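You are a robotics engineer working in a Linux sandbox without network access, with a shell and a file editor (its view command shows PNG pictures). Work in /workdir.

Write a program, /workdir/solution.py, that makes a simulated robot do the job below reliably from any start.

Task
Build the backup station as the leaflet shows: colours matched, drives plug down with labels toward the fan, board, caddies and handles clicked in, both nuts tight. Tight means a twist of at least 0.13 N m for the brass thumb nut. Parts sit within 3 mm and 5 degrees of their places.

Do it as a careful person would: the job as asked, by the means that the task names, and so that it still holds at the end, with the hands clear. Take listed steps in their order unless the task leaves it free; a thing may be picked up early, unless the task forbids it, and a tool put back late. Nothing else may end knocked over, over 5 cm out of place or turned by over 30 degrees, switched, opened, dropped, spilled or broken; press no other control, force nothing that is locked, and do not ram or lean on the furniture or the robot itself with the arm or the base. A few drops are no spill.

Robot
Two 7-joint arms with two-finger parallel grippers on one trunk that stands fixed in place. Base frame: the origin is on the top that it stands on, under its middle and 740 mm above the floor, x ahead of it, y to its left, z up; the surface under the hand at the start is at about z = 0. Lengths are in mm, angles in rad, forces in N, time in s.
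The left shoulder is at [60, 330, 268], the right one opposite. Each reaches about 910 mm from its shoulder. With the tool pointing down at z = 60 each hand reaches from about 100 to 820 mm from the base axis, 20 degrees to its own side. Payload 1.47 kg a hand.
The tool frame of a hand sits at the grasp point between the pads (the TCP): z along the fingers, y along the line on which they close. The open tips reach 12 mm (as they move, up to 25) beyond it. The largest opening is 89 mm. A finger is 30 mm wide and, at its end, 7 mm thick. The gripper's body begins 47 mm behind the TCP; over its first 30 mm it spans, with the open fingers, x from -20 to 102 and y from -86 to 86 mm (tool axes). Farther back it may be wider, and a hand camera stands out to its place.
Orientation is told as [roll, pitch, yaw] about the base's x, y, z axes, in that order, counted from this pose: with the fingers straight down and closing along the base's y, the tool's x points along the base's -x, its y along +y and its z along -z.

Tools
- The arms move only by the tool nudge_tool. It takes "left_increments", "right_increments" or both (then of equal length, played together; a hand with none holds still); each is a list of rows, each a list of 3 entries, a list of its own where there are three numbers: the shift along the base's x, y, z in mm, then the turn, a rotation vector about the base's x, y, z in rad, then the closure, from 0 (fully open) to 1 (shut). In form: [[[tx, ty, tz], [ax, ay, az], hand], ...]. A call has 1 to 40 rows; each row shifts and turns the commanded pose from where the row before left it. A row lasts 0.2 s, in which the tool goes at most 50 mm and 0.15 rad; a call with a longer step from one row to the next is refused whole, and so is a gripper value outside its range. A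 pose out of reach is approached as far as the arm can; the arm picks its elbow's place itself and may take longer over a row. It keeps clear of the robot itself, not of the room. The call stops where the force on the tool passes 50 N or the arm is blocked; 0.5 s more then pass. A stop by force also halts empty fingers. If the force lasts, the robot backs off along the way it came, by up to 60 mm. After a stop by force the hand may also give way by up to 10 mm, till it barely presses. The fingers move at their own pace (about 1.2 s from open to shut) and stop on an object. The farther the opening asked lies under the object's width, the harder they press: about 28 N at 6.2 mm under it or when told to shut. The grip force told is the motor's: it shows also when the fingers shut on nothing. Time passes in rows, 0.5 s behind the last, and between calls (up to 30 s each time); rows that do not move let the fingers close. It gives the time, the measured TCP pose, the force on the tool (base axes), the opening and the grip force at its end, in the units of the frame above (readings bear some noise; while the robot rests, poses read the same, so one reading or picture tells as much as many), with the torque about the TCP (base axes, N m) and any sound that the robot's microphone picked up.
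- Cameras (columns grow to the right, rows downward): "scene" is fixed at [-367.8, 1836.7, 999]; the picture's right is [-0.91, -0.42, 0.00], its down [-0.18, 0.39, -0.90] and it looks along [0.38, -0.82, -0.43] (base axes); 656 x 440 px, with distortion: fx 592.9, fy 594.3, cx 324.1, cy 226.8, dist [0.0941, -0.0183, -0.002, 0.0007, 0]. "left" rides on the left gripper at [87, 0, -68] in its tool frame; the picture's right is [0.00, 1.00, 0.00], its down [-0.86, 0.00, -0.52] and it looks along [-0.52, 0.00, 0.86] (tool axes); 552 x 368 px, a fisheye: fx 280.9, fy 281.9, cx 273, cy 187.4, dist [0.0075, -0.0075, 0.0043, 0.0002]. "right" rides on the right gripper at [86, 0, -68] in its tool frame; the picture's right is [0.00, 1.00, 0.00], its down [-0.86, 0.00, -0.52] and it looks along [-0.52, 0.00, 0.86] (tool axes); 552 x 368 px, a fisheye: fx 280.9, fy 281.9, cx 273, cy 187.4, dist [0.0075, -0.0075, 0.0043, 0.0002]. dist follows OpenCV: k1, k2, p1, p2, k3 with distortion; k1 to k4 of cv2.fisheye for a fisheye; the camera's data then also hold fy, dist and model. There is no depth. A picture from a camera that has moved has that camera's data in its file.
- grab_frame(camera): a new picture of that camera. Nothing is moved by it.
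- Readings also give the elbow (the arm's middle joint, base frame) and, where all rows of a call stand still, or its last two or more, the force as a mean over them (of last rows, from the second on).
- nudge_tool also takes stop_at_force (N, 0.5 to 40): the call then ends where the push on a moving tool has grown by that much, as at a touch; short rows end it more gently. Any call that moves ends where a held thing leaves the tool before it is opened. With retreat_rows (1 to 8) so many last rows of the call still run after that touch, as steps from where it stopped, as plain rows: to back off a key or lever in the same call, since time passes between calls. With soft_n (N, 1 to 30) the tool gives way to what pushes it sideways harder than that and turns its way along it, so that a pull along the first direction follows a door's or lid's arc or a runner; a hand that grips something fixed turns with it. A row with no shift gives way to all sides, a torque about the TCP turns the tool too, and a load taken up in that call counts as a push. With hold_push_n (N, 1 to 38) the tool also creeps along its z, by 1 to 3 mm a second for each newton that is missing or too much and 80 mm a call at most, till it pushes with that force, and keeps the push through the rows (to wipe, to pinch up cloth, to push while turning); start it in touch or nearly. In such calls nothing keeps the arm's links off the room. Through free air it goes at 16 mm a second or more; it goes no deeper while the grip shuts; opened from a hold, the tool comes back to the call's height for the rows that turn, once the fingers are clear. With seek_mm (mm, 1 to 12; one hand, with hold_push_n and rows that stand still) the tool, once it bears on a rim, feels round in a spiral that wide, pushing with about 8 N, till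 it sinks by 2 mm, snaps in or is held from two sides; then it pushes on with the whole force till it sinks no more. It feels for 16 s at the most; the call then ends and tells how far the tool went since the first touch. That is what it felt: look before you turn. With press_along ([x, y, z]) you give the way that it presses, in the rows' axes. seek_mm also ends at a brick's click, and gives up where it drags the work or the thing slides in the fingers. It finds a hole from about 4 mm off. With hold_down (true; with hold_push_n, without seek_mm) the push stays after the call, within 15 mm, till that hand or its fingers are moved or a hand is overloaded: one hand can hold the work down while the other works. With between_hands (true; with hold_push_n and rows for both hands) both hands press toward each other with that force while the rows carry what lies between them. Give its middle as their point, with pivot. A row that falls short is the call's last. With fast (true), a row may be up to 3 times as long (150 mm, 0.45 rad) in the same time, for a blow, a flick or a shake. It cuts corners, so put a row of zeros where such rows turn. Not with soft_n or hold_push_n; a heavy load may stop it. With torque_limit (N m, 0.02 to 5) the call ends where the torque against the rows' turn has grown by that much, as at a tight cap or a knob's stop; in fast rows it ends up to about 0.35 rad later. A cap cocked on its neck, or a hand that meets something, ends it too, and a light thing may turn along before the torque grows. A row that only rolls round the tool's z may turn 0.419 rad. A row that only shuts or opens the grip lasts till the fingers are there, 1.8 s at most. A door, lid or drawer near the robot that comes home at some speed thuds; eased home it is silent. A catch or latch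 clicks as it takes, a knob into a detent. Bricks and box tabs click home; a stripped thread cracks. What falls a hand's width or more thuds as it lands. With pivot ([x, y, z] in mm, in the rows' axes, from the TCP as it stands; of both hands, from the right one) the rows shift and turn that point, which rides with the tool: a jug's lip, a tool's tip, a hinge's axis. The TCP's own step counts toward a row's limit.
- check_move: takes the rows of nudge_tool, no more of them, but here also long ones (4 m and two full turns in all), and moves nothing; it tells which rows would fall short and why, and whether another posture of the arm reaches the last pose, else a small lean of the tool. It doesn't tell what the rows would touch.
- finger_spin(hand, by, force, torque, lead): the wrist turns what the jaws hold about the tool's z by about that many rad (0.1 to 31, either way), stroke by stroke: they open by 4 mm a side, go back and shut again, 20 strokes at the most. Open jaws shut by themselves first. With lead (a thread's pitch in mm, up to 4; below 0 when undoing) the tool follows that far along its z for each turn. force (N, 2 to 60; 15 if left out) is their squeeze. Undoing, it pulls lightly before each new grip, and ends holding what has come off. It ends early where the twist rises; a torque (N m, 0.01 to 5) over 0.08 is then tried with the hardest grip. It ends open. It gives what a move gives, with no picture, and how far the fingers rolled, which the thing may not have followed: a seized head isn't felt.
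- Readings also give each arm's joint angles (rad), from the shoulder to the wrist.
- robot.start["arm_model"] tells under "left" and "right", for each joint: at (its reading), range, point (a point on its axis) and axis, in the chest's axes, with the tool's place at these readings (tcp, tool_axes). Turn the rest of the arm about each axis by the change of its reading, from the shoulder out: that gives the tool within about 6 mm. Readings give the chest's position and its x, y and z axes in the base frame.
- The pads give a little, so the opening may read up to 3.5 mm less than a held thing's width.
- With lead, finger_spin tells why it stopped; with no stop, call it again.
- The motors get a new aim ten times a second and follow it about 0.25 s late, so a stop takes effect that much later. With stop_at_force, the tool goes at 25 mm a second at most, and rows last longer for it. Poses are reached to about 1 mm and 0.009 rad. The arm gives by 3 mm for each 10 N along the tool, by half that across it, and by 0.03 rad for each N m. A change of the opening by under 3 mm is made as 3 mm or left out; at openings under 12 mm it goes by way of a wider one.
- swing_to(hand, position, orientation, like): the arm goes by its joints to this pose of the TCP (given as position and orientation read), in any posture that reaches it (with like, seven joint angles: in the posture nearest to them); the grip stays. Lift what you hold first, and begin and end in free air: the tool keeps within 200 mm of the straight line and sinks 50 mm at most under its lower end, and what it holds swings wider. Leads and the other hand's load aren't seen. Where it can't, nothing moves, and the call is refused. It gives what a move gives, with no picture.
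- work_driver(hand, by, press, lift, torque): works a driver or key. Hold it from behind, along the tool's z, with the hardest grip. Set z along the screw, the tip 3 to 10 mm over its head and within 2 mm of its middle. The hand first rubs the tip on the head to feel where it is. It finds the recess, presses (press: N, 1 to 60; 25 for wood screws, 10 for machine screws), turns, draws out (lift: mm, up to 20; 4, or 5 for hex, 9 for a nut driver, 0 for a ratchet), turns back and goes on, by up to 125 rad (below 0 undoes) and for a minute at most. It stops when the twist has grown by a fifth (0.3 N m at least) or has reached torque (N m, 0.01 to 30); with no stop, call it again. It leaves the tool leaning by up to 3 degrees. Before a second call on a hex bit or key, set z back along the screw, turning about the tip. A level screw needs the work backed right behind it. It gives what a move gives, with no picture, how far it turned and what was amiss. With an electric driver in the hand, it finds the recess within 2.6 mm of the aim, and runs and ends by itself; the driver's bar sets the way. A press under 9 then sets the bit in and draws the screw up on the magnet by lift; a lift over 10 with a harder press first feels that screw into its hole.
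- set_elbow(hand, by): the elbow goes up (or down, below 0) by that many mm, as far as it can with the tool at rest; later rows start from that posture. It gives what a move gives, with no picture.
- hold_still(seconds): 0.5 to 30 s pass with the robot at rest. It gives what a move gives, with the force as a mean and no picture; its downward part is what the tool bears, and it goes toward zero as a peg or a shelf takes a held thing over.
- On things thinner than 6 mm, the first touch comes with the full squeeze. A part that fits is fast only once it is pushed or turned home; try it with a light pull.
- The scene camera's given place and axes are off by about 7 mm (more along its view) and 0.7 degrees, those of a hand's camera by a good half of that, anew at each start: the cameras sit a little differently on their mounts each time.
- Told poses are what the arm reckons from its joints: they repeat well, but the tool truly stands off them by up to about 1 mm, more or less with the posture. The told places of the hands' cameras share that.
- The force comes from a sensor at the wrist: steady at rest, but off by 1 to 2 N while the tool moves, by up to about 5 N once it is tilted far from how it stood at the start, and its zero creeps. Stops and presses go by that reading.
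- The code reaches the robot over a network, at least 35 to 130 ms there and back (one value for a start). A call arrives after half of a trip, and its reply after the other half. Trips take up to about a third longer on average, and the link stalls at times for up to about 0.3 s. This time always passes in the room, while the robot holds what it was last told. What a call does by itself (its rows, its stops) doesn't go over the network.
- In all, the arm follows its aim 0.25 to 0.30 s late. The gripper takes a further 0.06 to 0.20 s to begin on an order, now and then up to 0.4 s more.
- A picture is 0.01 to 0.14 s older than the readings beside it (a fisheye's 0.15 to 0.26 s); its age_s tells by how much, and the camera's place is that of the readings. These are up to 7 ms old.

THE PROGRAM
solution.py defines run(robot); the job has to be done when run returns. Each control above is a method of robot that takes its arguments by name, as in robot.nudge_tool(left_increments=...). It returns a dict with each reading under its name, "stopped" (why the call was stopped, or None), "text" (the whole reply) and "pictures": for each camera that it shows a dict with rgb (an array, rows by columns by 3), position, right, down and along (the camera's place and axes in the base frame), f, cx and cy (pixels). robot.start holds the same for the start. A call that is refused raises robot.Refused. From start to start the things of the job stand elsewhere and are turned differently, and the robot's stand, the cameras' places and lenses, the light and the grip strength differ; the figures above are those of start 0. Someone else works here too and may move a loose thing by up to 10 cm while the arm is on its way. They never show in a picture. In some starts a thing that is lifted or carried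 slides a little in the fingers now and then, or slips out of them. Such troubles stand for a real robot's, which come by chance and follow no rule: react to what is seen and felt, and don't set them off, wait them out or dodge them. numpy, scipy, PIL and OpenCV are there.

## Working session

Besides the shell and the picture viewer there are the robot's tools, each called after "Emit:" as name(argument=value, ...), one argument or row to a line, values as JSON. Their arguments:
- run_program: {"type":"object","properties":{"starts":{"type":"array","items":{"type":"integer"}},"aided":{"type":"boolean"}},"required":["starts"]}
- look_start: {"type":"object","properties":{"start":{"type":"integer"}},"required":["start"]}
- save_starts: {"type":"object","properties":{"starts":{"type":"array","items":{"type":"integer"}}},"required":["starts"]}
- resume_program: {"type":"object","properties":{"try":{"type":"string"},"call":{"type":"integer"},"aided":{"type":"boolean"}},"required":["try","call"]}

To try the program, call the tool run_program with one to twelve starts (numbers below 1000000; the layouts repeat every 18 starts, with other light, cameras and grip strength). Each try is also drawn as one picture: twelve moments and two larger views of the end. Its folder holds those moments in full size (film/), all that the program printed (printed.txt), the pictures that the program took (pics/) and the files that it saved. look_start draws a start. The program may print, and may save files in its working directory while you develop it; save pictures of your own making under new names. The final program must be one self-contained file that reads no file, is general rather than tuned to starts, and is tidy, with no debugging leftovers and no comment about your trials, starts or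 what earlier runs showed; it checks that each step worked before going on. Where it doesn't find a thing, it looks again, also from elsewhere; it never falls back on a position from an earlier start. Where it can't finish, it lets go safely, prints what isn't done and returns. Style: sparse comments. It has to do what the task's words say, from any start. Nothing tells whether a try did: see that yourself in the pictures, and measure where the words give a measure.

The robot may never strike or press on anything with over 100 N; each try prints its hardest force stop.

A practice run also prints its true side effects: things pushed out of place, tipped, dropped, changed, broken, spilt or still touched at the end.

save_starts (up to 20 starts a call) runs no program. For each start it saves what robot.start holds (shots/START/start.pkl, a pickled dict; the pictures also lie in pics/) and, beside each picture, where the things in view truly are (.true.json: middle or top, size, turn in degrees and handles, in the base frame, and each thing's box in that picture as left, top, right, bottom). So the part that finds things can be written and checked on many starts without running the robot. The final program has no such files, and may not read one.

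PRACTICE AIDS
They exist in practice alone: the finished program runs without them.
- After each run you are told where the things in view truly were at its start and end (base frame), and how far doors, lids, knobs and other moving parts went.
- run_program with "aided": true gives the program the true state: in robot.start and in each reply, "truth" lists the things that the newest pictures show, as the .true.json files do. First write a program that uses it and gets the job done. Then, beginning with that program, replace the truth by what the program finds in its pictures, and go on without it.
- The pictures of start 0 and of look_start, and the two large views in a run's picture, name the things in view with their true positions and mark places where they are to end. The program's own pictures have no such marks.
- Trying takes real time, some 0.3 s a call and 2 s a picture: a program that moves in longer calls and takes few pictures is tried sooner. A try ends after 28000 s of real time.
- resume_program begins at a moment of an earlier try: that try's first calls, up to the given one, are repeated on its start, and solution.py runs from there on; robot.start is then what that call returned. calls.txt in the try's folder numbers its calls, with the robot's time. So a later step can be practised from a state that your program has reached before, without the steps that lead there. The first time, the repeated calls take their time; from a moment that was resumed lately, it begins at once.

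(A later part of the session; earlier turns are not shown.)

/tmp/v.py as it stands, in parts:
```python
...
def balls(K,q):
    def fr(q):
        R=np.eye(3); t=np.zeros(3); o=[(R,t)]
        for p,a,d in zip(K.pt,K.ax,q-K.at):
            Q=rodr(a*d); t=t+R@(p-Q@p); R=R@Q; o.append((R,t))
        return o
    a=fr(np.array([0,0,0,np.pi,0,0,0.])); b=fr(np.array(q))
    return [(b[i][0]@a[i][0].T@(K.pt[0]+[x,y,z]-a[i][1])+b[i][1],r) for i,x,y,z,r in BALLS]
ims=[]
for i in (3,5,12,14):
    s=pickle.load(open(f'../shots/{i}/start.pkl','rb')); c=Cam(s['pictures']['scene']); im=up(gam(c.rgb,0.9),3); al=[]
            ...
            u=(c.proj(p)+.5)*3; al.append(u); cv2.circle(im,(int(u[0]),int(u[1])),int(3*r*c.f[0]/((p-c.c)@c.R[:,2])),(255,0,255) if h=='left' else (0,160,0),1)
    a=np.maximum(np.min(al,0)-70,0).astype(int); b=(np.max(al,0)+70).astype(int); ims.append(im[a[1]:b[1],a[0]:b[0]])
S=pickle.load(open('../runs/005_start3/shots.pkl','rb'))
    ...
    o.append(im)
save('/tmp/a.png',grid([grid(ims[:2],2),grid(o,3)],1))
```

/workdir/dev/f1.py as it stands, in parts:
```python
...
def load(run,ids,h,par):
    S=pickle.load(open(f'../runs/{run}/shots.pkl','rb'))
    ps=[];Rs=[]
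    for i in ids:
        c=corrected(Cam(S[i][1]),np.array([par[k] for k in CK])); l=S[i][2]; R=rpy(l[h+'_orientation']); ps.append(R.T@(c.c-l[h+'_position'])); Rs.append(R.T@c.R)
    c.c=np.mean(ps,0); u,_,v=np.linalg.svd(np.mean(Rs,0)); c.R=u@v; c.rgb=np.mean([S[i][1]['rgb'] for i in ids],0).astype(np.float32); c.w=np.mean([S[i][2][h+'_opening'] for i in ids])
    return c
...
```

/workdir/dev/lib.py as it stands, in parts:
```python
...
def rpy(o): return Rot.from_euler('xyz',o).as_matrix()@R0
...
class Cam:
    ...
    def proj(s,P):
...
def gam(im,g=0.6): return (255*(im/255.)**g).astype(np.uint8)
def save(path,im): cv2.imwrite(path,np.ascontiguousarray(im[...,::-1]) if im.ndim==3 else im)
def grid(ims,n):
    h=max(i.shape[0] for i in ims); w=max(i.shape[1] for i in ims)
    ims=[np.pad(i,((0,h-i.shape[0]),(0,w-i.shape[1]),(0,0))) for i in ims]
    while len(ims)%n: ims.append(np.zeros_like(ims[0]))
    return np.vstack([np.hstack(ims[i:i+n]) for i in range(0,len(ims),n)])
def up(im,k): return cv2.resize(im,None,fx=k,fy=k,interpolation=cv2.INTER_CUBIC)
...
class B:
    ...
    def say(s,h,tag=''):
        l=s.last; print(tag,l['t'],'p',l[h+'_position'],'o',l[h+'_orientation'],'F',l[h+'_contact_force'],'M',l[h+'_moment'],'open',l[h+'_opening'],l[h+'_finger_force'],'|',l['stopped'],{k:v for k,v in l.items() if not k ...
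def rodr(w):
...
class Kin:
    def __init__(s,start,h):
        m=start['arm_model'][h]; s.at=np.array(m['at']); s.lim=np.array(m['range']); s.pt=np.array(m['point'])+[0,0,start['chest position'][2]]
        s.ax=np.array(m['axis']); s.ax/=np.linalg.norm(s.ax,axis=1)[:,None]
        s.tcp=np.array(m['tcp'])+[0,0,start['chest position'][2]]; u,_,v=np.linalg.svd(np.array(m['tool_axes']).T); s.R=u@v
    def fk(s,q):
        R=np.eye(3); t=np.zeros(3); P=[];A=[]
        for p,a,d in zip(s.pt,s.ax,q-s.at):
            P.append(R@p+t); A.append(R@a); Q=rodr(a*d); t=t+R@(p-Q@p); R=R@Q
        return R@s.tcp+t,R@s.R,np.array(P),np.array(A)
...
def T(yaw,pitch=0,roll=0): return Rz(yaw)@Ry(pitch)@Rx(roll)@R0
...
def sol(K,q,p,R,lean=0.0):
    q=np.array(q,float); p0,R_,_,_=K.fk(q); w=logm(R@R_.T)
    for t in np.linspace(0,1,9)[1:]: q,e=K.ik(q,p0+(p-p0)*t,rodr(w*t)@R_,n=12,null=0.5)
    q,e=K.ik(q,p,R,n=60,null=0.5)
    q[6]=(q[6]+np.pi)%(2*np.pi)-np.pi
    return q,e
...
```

View /tmp/a.png

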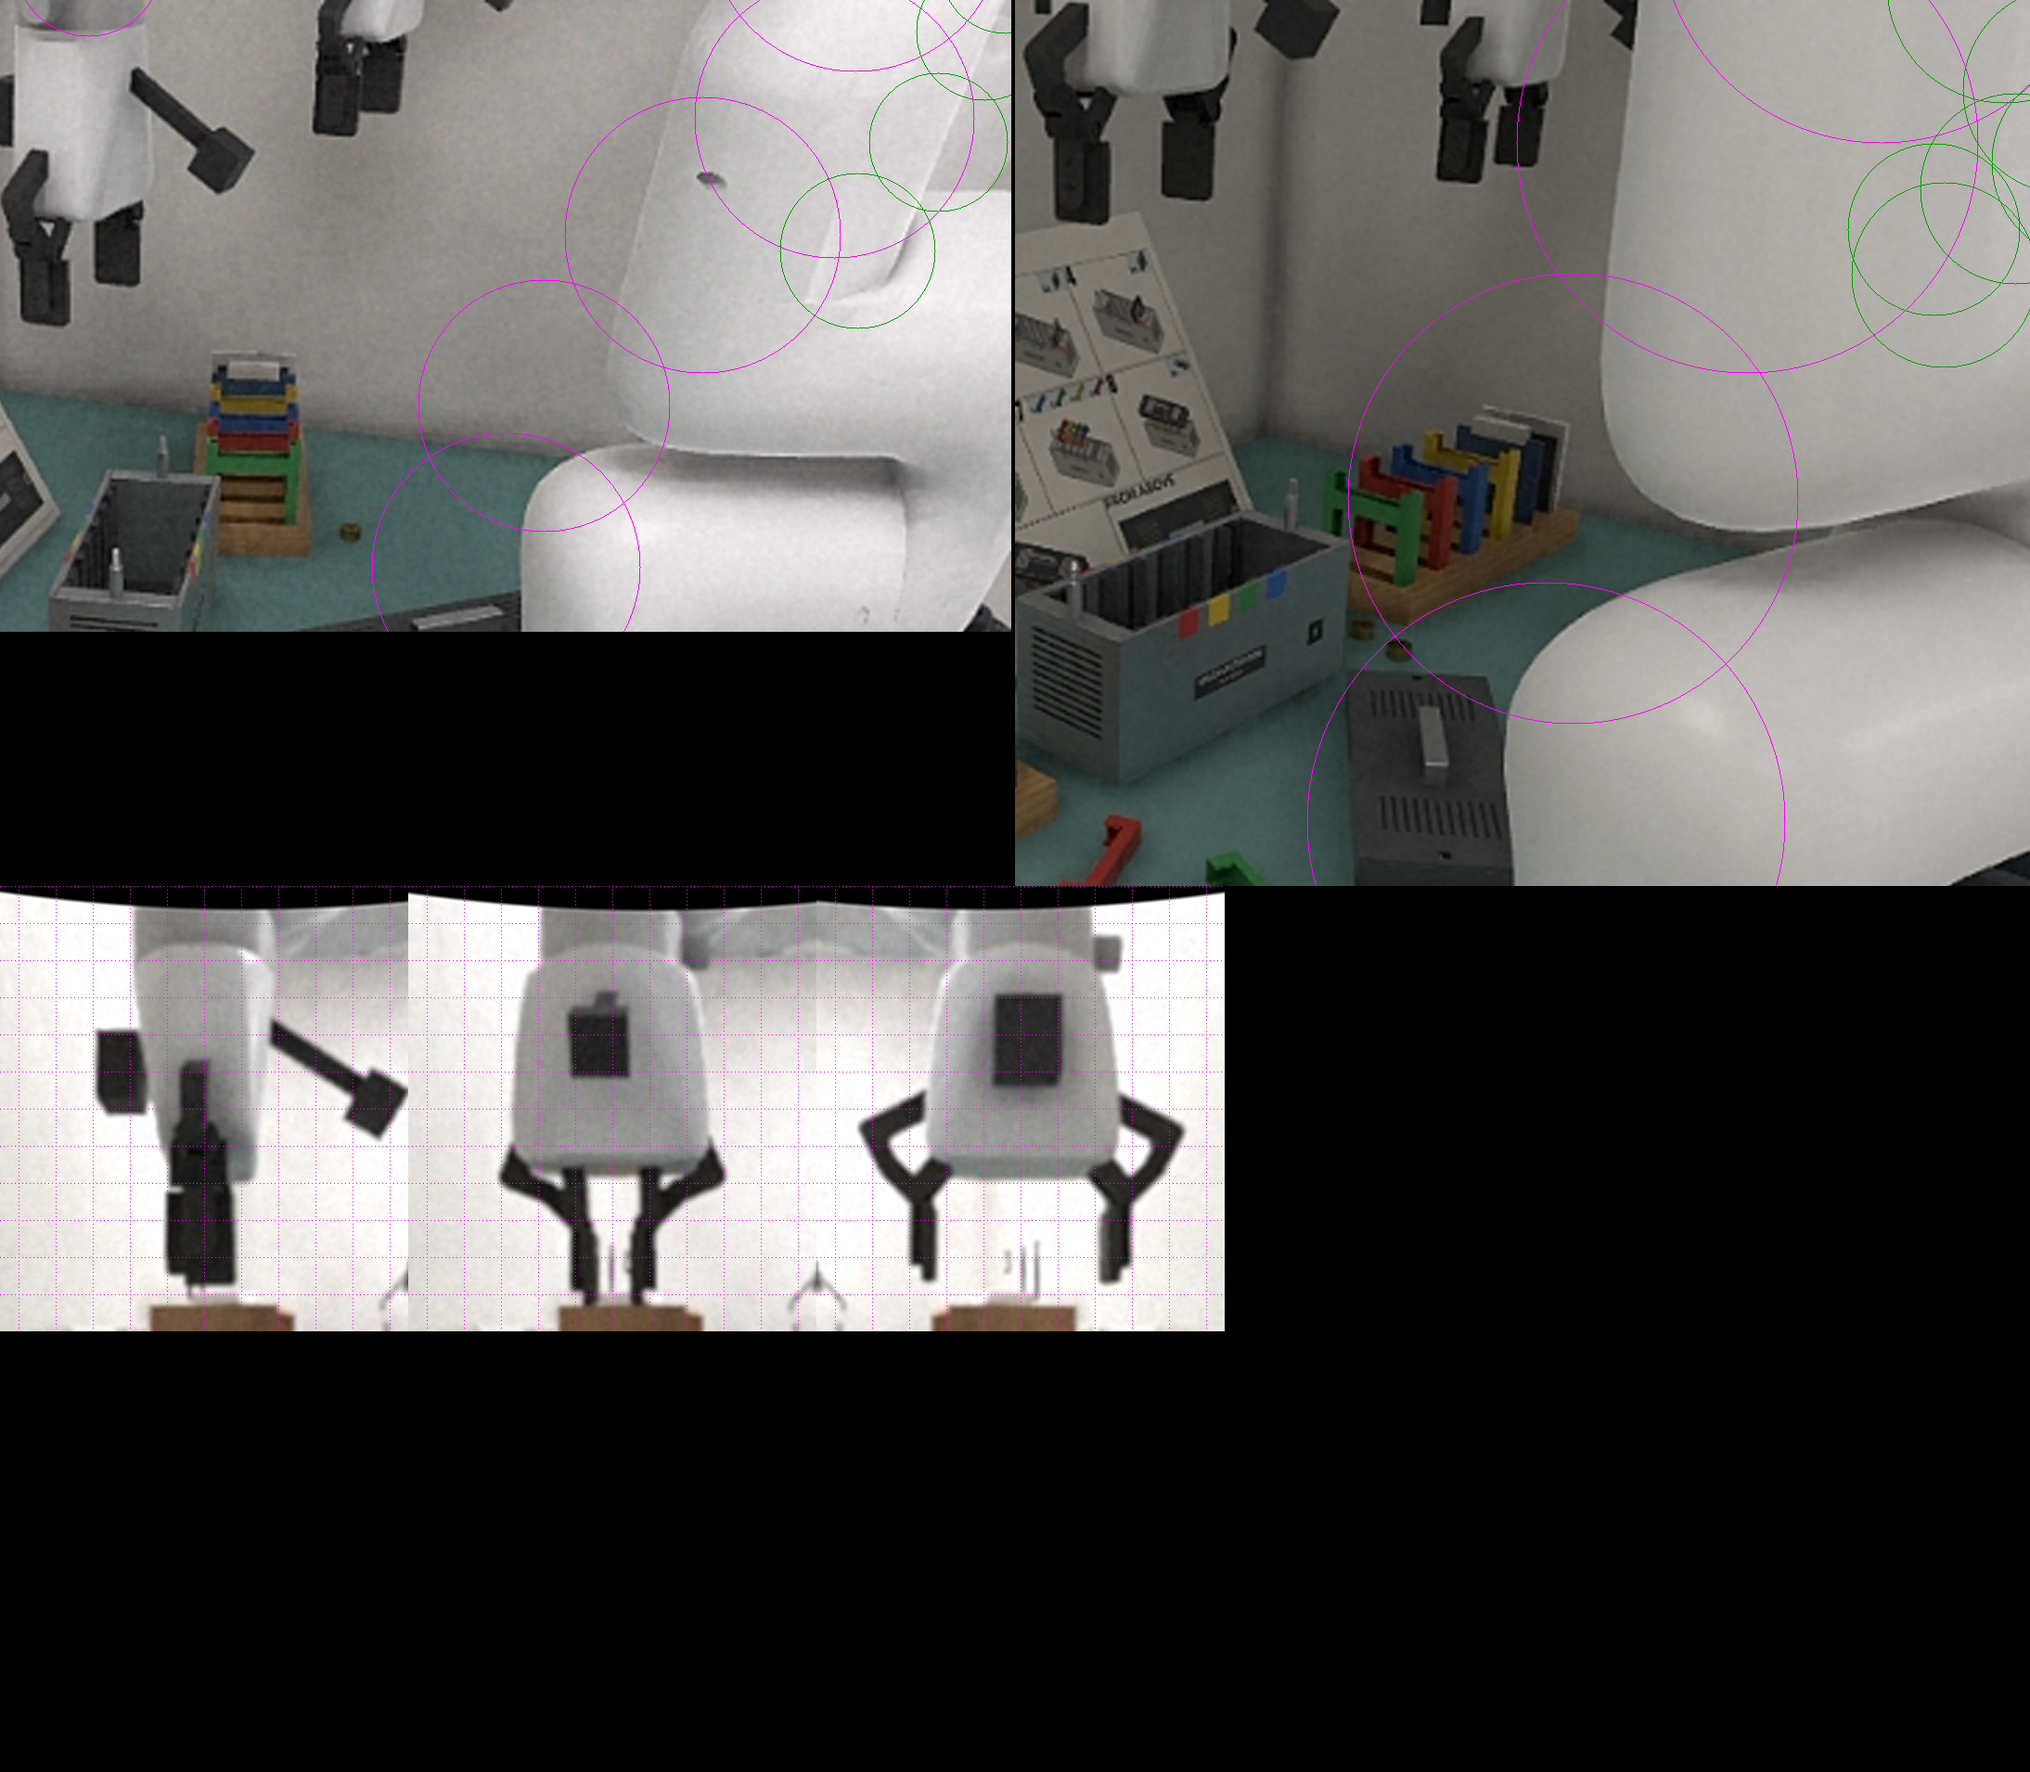

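```bash
cd /workdir/dev; python3 - <<'E'
s=open('/tmp/v.py').read()
s=s.replace("K.pt[0]+[x,y,z]","K.pt[0]+np.cross(a[1][0]@K.ax[1],[0,0,x])+y*(a[1][0]@K.ax[1])+[0,0,z]").replace("for i in (3,5,12,14)","for i in (3,0,1,2)").replace("ims.append(im[a[1]:b[1],a[0]:b[0]])","im=im[a[1]:b[1],a[0]:b[0]]; ims.append(cv2.resize(im,None,fx=480/len(im),fy=480/len(im),interpolation=cv2.INTER_AREA))").replace("grid([grid(ims[:2],2),grid(o,3)],1)","grid(ims,2)")
open('/tmp/v.py','w').write(s)
E
./py /tmp/v.py
```

```text
(no output)
```

View /tmp/a.png

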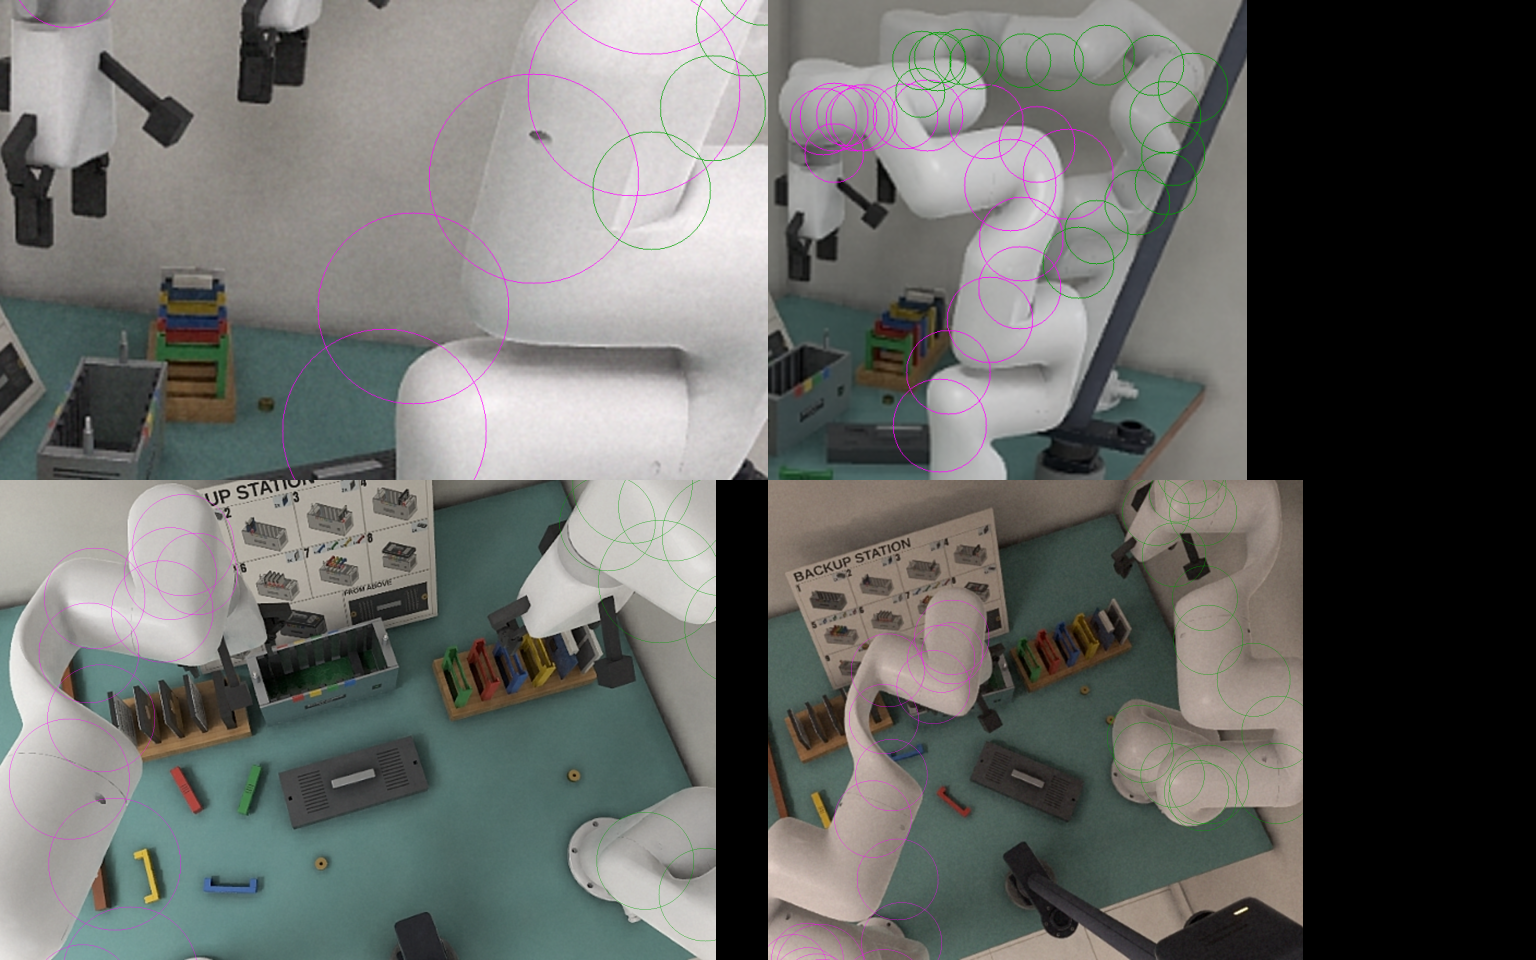

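```bash
cd /workdir/dev; cat > /tmp/v2.py <<'E'
from mfit import *
ims=[]
for i in range(18):
    s=pickle.load(open(f'../shots/{i}/start.pkl','rb')); c=Cam(s['pictures']['scene']); print(i,c.c,c.R[:,2],c.f)
for i in (0,):
    s=pickle.load(open(f'../shots/{i}/start.pkl','rb')); c=Cam(s['pictures']['scene']); im=up(gam(c.rgb,0.9),3); al=[]
    for h in ('left','right'):
        K=Kin(s,h); p,R,P,A=K.fk(np.array(s[h+'_joint angles'])); print(K.fk(np.array([0,0,0,np.pi,0,0,0]))[2:])
        f=lambda p:tuple(((c.proj(p)+.5)*3).astype(int).tolist())
        Q=np.vstack([P[0]*[1,1,0],P,p])
        for a,b in zip(Q,Q[1:]): cv2.line(im,f(a),f(b),(255,0,255),1)
        for j in (1,3,5): cv2.line(im,f(P[j]),f(P[j]+100*A[j]),(255,0,0),2)
    ims.append(im[100:950,900:1600])
save('/tmp/a.png',grid(ims,1))
E
./py /tmp/v2.py
```

```text
0 [-367.8 1836.7  999. ] [ 0.38 -0.82 -0.43] [592.9 594.3]
1 [  70.5   83.5 1045.7] [ 0.28 -0.09 -0.95] [592.9 594.3]
2 [  22.2  155.9 1367.3] [ 0.25 -0.16 -0.96] [592.9 594.3]
3 [ 22.1 933.5 541. ] [ 0.41 -0.78 -0.48] [515.7 516.9]
4 [143.7 626.1 804.2] [ 0.28 -0.57 -0.77] [427.7 428.7]
5 [ -1.7 693.4 457.8] [ 0.54 -0.73 -0.43] [517.5 518.7]
6 [ 49.6 803.6 523.5] [ 0.35 -0.79 -0.49] [450.7 451.8]
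7 [-93.4  -5.1 780.8] [ 0.45 -0.04 -0.89] [319.7 320.4]
8 [ 92.3 765.4 547.4] [ 0.33 -0.78 -0.53] [463.3 464.3]
9 [  88.8 -105.6 1095.7] [ 0.27  0.09 -0.96] [592.9 594.3]
10 [-123.8 1050.3  631.1] [ 0.45 -0.79 -0.42] [592.9 594.3]
11 [-234.5  313.2  478. ] [ 0.7  -0.58 -0.42] [483.3 484.4]
12 [ 28.6 766.8 436.3] [ 0.4  -0.84 -0.37] [592.9 594.3]
13 [-90.  -27.3 789. ] [ 0.51 -0.2  -0.83] [251.2 251.8]
14 [  47.7    4.6 1033. ] [ 0.29 -0.04 -0.96] [592.9 594.3]
15 [236.4 743.8 476.5] [ 0.13 -0.88 -0.46] [487.4 488.6]
16 [ 34.  748.5 574.9] [ 0.42 -0.75 -0.52] [488.2 489.4]
17 [ 158.3 -127.6 1016.3] [ 0.27 -0.17 -0.95] [489.5 490.7]
(array([[ 60.  , 330.  , 268.  ],
       [ 60.  , 330.  , 268.  ],
       [ 59.96, 330.04, 560.99],
       [112.52, 330.  , 561.07],
       [189.97, 329.99, 218.59],
       [189.97, 329.99, 218.59],
       [265.96, 330.04, 121.64]]), array([[ 0.,  0., -1.],
       [-0.,  1.,  0.],
       [ 0., -0., -1.],
       [-0.,  1.,  0.],
       [-0., -0.,  1.],
       [-0.,  1.,  0.],
       [-0., -0.,  1.]]))
(array([[  60.  , -330.  ,  268.  ],
       [  60.  , -330.  ,  268.  ],
       [  60.07, -329.98,  561.05],
       [ 112.57, -330.03,  561.01],
       [ 189.98, -330.  ,  218.48],
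       [ 189.98, -330.  ,  218.48],
       [ 265.86, -329.96,  121.51]]), array([[ 0.,  0.,  1.],
       [ 0.,  1.,  0.],
       [ 0., -0.,  1.],
       [ 0.,  1.,  0.],
       [-0., -0., -1.],
       [-0.,  1., -0.],
       [-0., -0., -1.]]))
```

View /tmp/a.png

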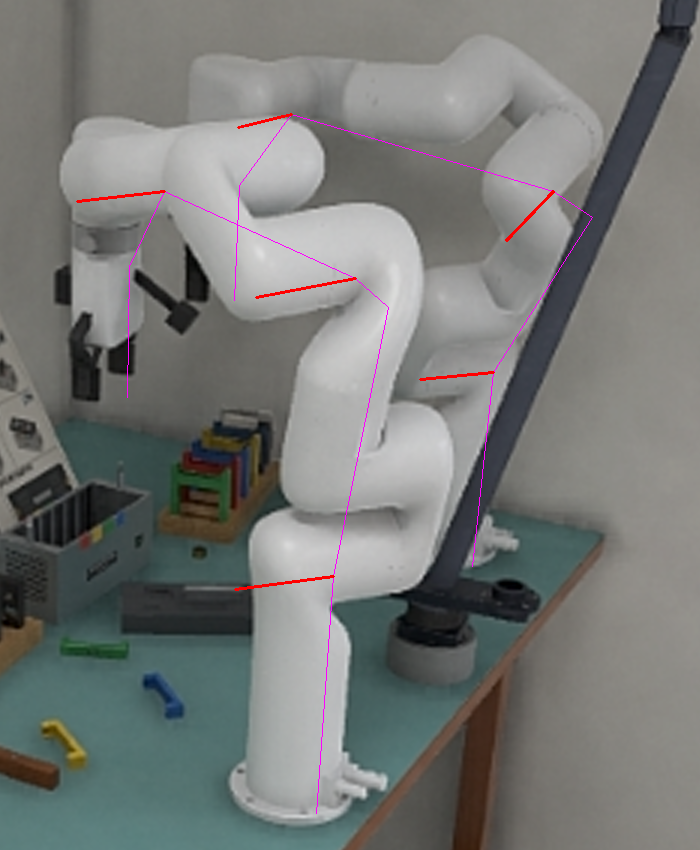

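```bash
cd /workdir/dev
cat > /tmp/v2.py <<'E'
from mfit import *
for i in range(18):
    s=pickle.load(open(f'../shots/{i}/start.pkl','rb'))
    for h in ('left','right'):
        im=s['pictures'][h]['rgb']; f=cv2.GaussianBlur(im.astype(np.float32),(0,0),1); hsv=cv2.cvtColor(f/255,cv2.COLOR_RGB2HSV)
        m=(abs(hsv[...,0]-172)<30)&(hsv[...,1]>.15)&(hsv[...,2]>.15); t=np.median(f[m],0); w=np.median(f[(hsv[...,1]<.2)&(hsv[...,2]>np.percentile(hsv[...,2],80))&~m],0)
        print(i,h[0],t.round(),np.median(hsv[m],0).round(2),w.round(),(w/t).round(2),round(float((im-f)[m].std()),1),end=' | ')
    print()
E
./py /tmp/v2.py
```

```text
0 l [66. 93. 93.] [179.24   0.29   0.37] [140. 139. 135.] [2.11 1.49 1.45] 1.7 | 0 r [63. 85. 80.] [166.64   0.26   0.33] [148. 142. 131.] [2.35 1.67 1.65] 1.7 | 
1 l [ 95. 129. 123.] [170.18   0.26   0.51] [199. 194. 181.] [2.1  1.5  1.47] 2.6 | 1 r [ 84. 114. 109.] [170.81   0.27   0.45] [180. 175. 166.] [2.15 1.53 1.52] 2.2 | 
2 l [68. 91. 86.] [164.87   0.26   0.36] [144. 137. 124.] [2.11 1.5  1.44] 1.3 | 2 r [59. 76. 69.] [154.78   0.22   0.3 ] [122. 111.  99.] [2.07 1.45 1.43] 1.6 | 
3 l [69. 93. 89.] [169.07   0.26   0.37] [162. 152. 142.] [2.34 1.64 1.61] 1.2 | 3 r [70. 98. 95.] [174.96   0.28   0.38] [152. 149. 144.] [2.16 1.53 1.51] 2.0 | 
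4 l [56. 83. 83.] [182.28   0.33   0.33] [132. 135. 132.] [2.34 1.62 1.58] 1.7 | 4 r [60. 88. 88.] [180.3    0.32   0.34] [138. 142. 140.] [2.31 1.62 1.6 ] 2.4 | 
5 l [63. 89. 88.] [176.23   0.3    0.35] [141. 140. 135.] [2.22 1.58 1.54] 2.1 | 5 r [49. 69. 64.] [165.64   0.28   0.27] [121. 118. 108.] [2.46 1.72 1.69] 2.2 | 
6 l [58. 85. 84.] [180.53   0.32   0.34] [144. 147. 142.] [2.47 1.72 1.68] 2.8 | 6 r [48. 69. 67.] [174.14   0.31   0.27] [108. 109. 104.] [2.25 1.57 1.55] 1.5 | 
7 l [65. 88. 84.] [169.15   0.25   0.34] [149. 140. 130.] [2.28 1.6  1.55] 1.3 | 7 r [53. 74. 72.] [173.27   0.28   0.29] [142. 140. 135.] [2.68 1.89 1.88] 1.0 | 
8 l [58. 82. 78.] [170.13   0.3    0.32] [124. 123. 113.] [2.15 1.5  1.45] 1.0 | 8 r [55. 77. 71.] [164.08   0.29   0.3 ] [122. 121. 110.] [2.22 1.56 1.54] 1.4 | 
9 l [65. 89. 88.] [176.67   0.27   0.35] [135. 130. 124.] [2.08 1.46 1.41] 1.2 | 9 r [53. 70. 67.] [168.52   0.25   0.28] [128. 120. 113.] [2.43 1.7  1.69] 1.4 | 
10 l [ 74. 105. 101.] [171.74   0.3    0.41] [144. 146. 136.] [1.96 1.38 1.35] 2.4 | 10 r [54. 76. 71.] [166.75   0.29   0.3 ] [149. 149. 138.] [2.78 1.96 1.95] 2.0 | 
11 l [ 85. 116. 107.] [163.36   0.27   0.45] [168. 162. 147.] [1.99 1.4  1.37] 2.1 | 11 r [70. 98. 91.] [165.86   0.28   0.38] [155. 153. 141.] [2.2  1.56 1.55] 1.6 | 
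12 l [56. 81. 79.] [175.31   0.31   0.32] [130. 131. 124.] [2.32 1.61 1.56] 1.3 | 12 r [54. 78. 77.] [176.99   0.31   0.31] [121. 122. 117.] [2.23 1.56 1.53] 1.6 | 
13 l [69. 95. 90.] [167.96   0.27   0.37] [134. 130. 121.] [1.94 1.37 1.34] 1.5 | 13 r [73. 97. 92.] [169.02   0.25   0.38] [150. 141. 132.] [2.06 1.46 1.43] 1.4 | 
14 l [63. 85. 81.] [167.52   0.26   0.33] [147. 140. 131.] [2.34 1.66 1.62] 1.4 | 14 r [60. 78. 72.] [158.8    0.24   0.31] [143. 132. 120.] [2.39 1.69 1.67] 1.1 | 
15 l [ 89. 117. 111.] [166.33   0.24   0.46] [182. 172. 161.] [2.05 1.47 1.45] 2.6 | 15 r [72. 91. 83.] [153.46   0.21   0.36] [187. 170. 155.] [2.59 1.86 1.86] 1.1 | 
16 l [60. 84. 87.] [186.33   0.32   0.34] [136. 136. 136.] [2.28 1.61 1.56] 2.7 | 16 r [65. 87. 85.] [174.51   0.25   0.34] [165. 157. 153.] [2.53 1.8  1.8 ] 2.7 | 
17 l [ 74. 102.  95.] [165.51   0.28   0.4 ] [144. 143. 131.] [1.96 1.41 1.38] 1.9 | 17 r [66. 87. 81.] [162.58   0.24   0.34] [129. 120. 109.] [1.96 1.38 1.36] 1.5 | 
```

```bash
mkdir -p /workdir/dev/src; cd /workdir/dev/src; cat > a_geo.py <<'E'
"""Builds the backup station: board, filter, fan, caddies, drives, handles, lid and nuts."""
import itertools

import cv2
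import numpy as np
from scipy.spatial.transform import Rotation

HANDS = ("left", "right")
PI = np.pi


# ---------------------------------------------------------------- geometry

def shift(x=0.0, y=0.0, z=0.0):
    pose = np.eye(4)
    pose[:3, 3] = x, y, z
    return pose


def turn(x=0.0, y=0.0, z=0.0):
    pose = np.eye(4)
    pose[:3, :3] = cv2.Rodrigues(np.array([x, y, z], float))[0]
    return pose


def twist(step):
    return shift(*step[:3]) @ turn(*step[3:6])


def inv(pose):
    return np.linalg.inv(pose)


def rotvec(pose):
    return Rotation.from_matrix(pose[..., :3, :3]).as_rotvec()


def offset(pose):
    return np.r_[pose[:3, 3], rotvec(pose)]


def heading(pose):
    return np.arctan2(pose[1, 0], pose[0, 0])


def apply(pose, points):
    return np.asarray(points, float) @ np.swapaxes(pose[..., :3, :3], -1, -2) + pose[..., None, :3, 3]


def blend(a, b, t):
    pose = turn(*(t * rotvec(b @ inv(a)))) @ a
    pose[:3, 3] = (1 - t) * a[:3, 3] + t * b[:3, 3]
    return pose


def norm(v):
    return np.linalg.norm(v, axis=-1)


def unit(v):
    return v / np.maximum(norm(v), 1e-9)[..., None]


def apart(a, b):
    return norm(a[:3, 3] - b[:3, 3]), norm(rotvec(b @ inv(a)))


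def lattice(*axes):
    return np.array(list(itertools.product(*axes)), float)


def span(half, step):
    count = int(half / step)
    return np.arange(-count, count + 1) * step


TOOL_DOWN = turn(y=PI)
E
cat > b_arm.py <<'E'
# ---------------------------------------------------------------- arms

UPPER_ARM = np.array([52.5, 0, 293.0])
FOREARM = np.array([77.5, 0, -342.5])
WRIST = np.array([76.0, 0, -247.0])
FLANGE = np.diag([1.0, -1, -1])
# joints passed, centre in that joint's frame, radius
LINK_BALLS = np.array([
    (0, 0, 0, -240, 62), (0, 0, 0, -160, 52), (0, 0, 0, -80, 52), (0, 0, 0, 0, 55),
    (2, 0, 75, 0, 60), (2, 0, 75, 90, 58), (2, 0, 0, 110, 55), (3, 0, 0, 190, 52), (3, 15, 0, 245, 52),
    (4, 0, 0, 0, 54), (4, 0, -80, 0, 54), (4, 33, -82, -58, 46), (4, 70, -70, -110, 50), (4, 78, 0, -120, 48),
    (5, 0, 0, 160, 44), (5, 0, 0, 100, 44), (5, 0, 50, 60, 42), (5, 0, 58, 0, 46),
    (6, 0, -5, 0, 46), (6, 40, 0, 0, 44), (6, 76, 0, -5, 50), (6, 76, 0, -65, 44)], float)


def tip_reach(opening):
    """How far the finger tips stand out beyond the TCP."""
    return np.sqrt(55.0 ** 2 - (opening / 2 - 9) ** 2) - 30


def hand_balls(opening):
    half, tip = opening / 2, tip_reach(opening)
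    side = [(x, half + 3.5, tip - 4, 4) for x in (-11.5, -4, 4, 11.5)]
    side += [(x, half + 6.5, tip - back, 7) for x in (-8, 8) for back in (15, 28)]
    side += [(x, half + 9, tip - 44, 9) for x in (-8, 8)]
    side += [(0, half + 25, tip - 60, 9), (0, 46 + 0.37 * opening, -40 - 0.32 * opening, 9),
             (0, 33, -64, 23), (0, 25, -95, 30), (0, 10, -135, 38)]
    middle = [(0, 0, -64, 23), (0, 0, -172, 48), (-38, 0, -92, 23), (-38, 0, -110, 23),
              (93, 0, -80, 22), (60, 0, -105, 11)]
    return np.vstack([side, np.multiply(side, (1, -1, 1, 1)), middle])


def spin(axis, angles):
    i, j = (axis + 1) % 3, (axis + 2) % 3
    out = np.zeros(np.shape(angles) + (3, 3))
    out[..., axis, axis] = 1
    out[..., i, i] = out[..., j, j] = np.cos(angles)
    out[..., j, i] = np.sin(angles)
    out[..., i, j] = -out[..., j, i]
    return out


class Arm:
    """Kinematics for batches of postures; the left arm is the mirror image of the right one."""

    def __init__(self, start, hand):
        model = start["arm_model"][hand]
        self.shoulder = np.add(model["point"][0], start["chest position"])
        self.limits = np.array(model["range"])
        self.mirror = np.array([1, np.sign(model["axis"][0][2]), 1])

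    def chain(self, q):
        axes, origins = [np.tile(np.eye(3), (len(q), 1, 1))], [np.zeros((len(q), 3))]
        angles = (q - (0, 0, 0, PI, 0, 0, 0)) * (1, 1, 1, 1, -1, 1, -1)
        for joint in range(7):
            link = {3: UPPER_ARM, 4: FOREARM, 6: WRIST}.get(joint, np.zeros(3))
            origins.append(origins[-1] + axes[-1] @ link)
            axes.append(axes[-1] @ spin(2 - joint % 2, angles[:, joint]))
        return np.stack(axes, 1), np.stack(origins, 1)

    def local(self, pose):
        return ((pose[:3, 3] - self.shoulder) * self.mirror,
                (pose[:3, :3] * np.outer(self.mirror, self.mirror)) @ FLANGE)

    def balls(self, q, tool_balls):
        axes, origins = self.chain(q)
        links = np.r_[LINK_BALLS[:, 0], np.full(len(tool_balls), 7)].astype(int)
        local = np.vstack([LINK_BALLS[:, 1:4], tool_balls[:, :3] * self.mirror @ FLANGE])
        centres = origins[:, links] + np.einsum("nkij,kj->nki", axes[:, links], local)
        return centres * self.mirror + self.shoulder, np.r_[LINK_BALLS[:, 4], tool_balls[:, 3]]

    def slack(self, q):
        return np.minimum(q - self.limits[:, 0], self.limits[:, 1] - q).min(-1)

    def solve(self, pose, lean, roll):
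        """Joint angles for an elbow lean and a last joint angle, and how badly these two agree."""
        place, flange = self.local(pose)
        last = flange @ spin(2, roll)
        wrist = place - last @ WRIST
        cosine = (norm(wrist) ** 2 - norm(UPPER_ARM) ** 2 - norm(FOREARM) ** 2) / (2 * norm(UPPER_ARM) * norm(FOREARM))
        straight = np.arctan2(UPPER_ARM[0], UPPER_ARM[2]) - np.arctan2(FOREARM[0], FOREARM[2])
        bend = straight + np.arccos(np.clip(cosine, -1, 1))
        line = UPPER_ARM + spin(1, bend) @ FOREARM
        upper = (spin(2, np.arctan2(wrist[..., 1], wrist[..., 0]))
                 @ spin(1, np.arctan2(norm(wrist[..., :2]), wrist[..., 2]))
                 @ spin(2, lean) @ spin(1, -np.arctan2(line[..., 0], line[..., 2])))
        rest = np.swapaxes(upper @ spin(1, bend), -1, -2) @ last
        q = np.stack([np.arctan2(upper[..., 1, 2], upper[..., 0, 2]), np.arccos(np.clip(upper[..., 2, 2], -1, 1)),
                      np.arctan2(upper[..., 2, 1], -upper[..., 2, 0]), bend + PI,
                      np.arctan2(rest[..., 0, 1], rest[..., 1, 1]), np.arctan2(-rest[..., 2, 0], rest[..., 2, 2]),
                      roll], -1)
        return q, np.where(abs(cosine) < 0.985, rest[..., 2, 1], np.nan)

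    def postures(self, pose):
        """All postures for a tool pose, with the elbow's lean of each."""
        lean, roll = np.meshgrid(span(1.2, 0.1), np.linspace(*self.limits[6], 62), indexing="ij")
        miss = self.solve(pose, lean, roll)[1]
        i, j = np.nonzero(miss[:, :-1] * miss[:, 1:] < 0)
        roots = roll[i, j] + (roll[0, 1] - roll[0, 0]) * miss[i, j] / (miss[i, j] - miss[i, j + 1])
        q = self.solve(pose, lean[i, j], roots)[0]
        twin = q * (1, -1, 1, 1, 1, 1, 1)
        twin[:, [0, 2]] -= PI * np.sign(twin[:, [0, 2]])
        return np.vstack([q, twin]), np.tile(lean[i, j], 2)

    def follow(self, q, pose):
        """The postures that a short straight move to the pose leads to."""
        place, flange = self.local(pose)
        for _ in range(3):
            axes, origins = self.chain(q)
            hinge = np.stack([axes[:, k + 1, :, 2 - k % 2] * (-1 if k in (4, 6) else 1) for k in range(7)], 1)
            slope = np.concatenate([np.cross(hinge, origins[:, 7:] - origins[:, 1:]) / 300, hinge], 2)
            error = np.c_[(place - origins[:, 7]) / 300, rotvec(flange @ np.swapaxes(axes[:, 7], 1, 2))]
            gram = np.swapaxes(slope, 1, 2) @ slope + 1e-3 * np.eye(6)
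            q = q + (slope @ np.linalg.solve(gram, error[..., None]))[..., 0]
        return q
E
cd ..; cat > mk <<'E'
#!/bin/bash
# mk [hook]: concatenate src/*.py to dev/sol.py and solution.py (with optional dev hook)
cd /workdir/dev; first=1; for f in src/*.py; do [ $first = 1 ] || printf '\n\n'; first=0; cat $f; done > sol.py
cp sol.py ../solution.py
if [ -n "$1" ]; then printf '\n\n' >> ../solution.py; cat "$@" >> ../solution.py; fi
E
chmod +x mk; ./mk; cat > /tmp/v2.py <<'E'
import lib,pickle,time
from sol import *
s=pickle.load(open(f'../shots/5/start.pkl','rb'))
for h in HANDS:
    a=Arm(s,h); q=np.array([s[h+'_joint angles']]); T=np.eye(4); T[:3,3]=s[h+'_position']; T[:3,:3]=lib.rpy(s[h+'_orientation'])
    print(a.balls(q,np.array([[0,0,0,1.],[86,20,-68,1]]))[0][0,-2:],apply(T,[[0,0,0],[86,20,-68]]))
    t=time.time(); Q,l=a.postures(T); print(time.time()-t,len(Q),q,Q[np.argmin(norm(Q-q))],l[np.argmin(norm(Q-q))]); K=lib.Kin(s,h)
    print(np.max([norm(K.fk(x)[0]-T[:3,3]) for x in Q]))
    t=time.time();q2=a.follow(q,shift(0,0,-40)@T); print(time.time()-t,K.fk(q2[0])[0])
E
./py /tmp/v2.py
```

```text
[[461.87  31.   342.22]
 [375.86  51.03 410.19]] [[461.7  30.6 342.2]
 [375.7  50.6 410.2]]
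0.0010974407196044922 44 [[ 0.43  0.08  0.22  1.62 -0.02  1.44 -2.49]] [ 0.64  0.08  0.    1.62  0.    1.44 -2.5 ] 0.0
987.2458302436631
0.0008666515350341797 [461.7   30.47 302.49]
[[ 415.94 -334.32  323.76]
 [ 329.9  -314.43  391.74]] [[ 415.9  -334.8   323.7 ]
 [ 329.76 -314.8   391.53]]
0.0009701251983642578 86 [[-1.59 -1.09  0.9   2.09  0.8   1.83  2.33]] [-1.44 -0.94  0.89  2.12  0.69  1.7   2.44] -1.1
697.6460354255432
0.0006124973297119141 [ 415.88 -334.9   284.  ]
```

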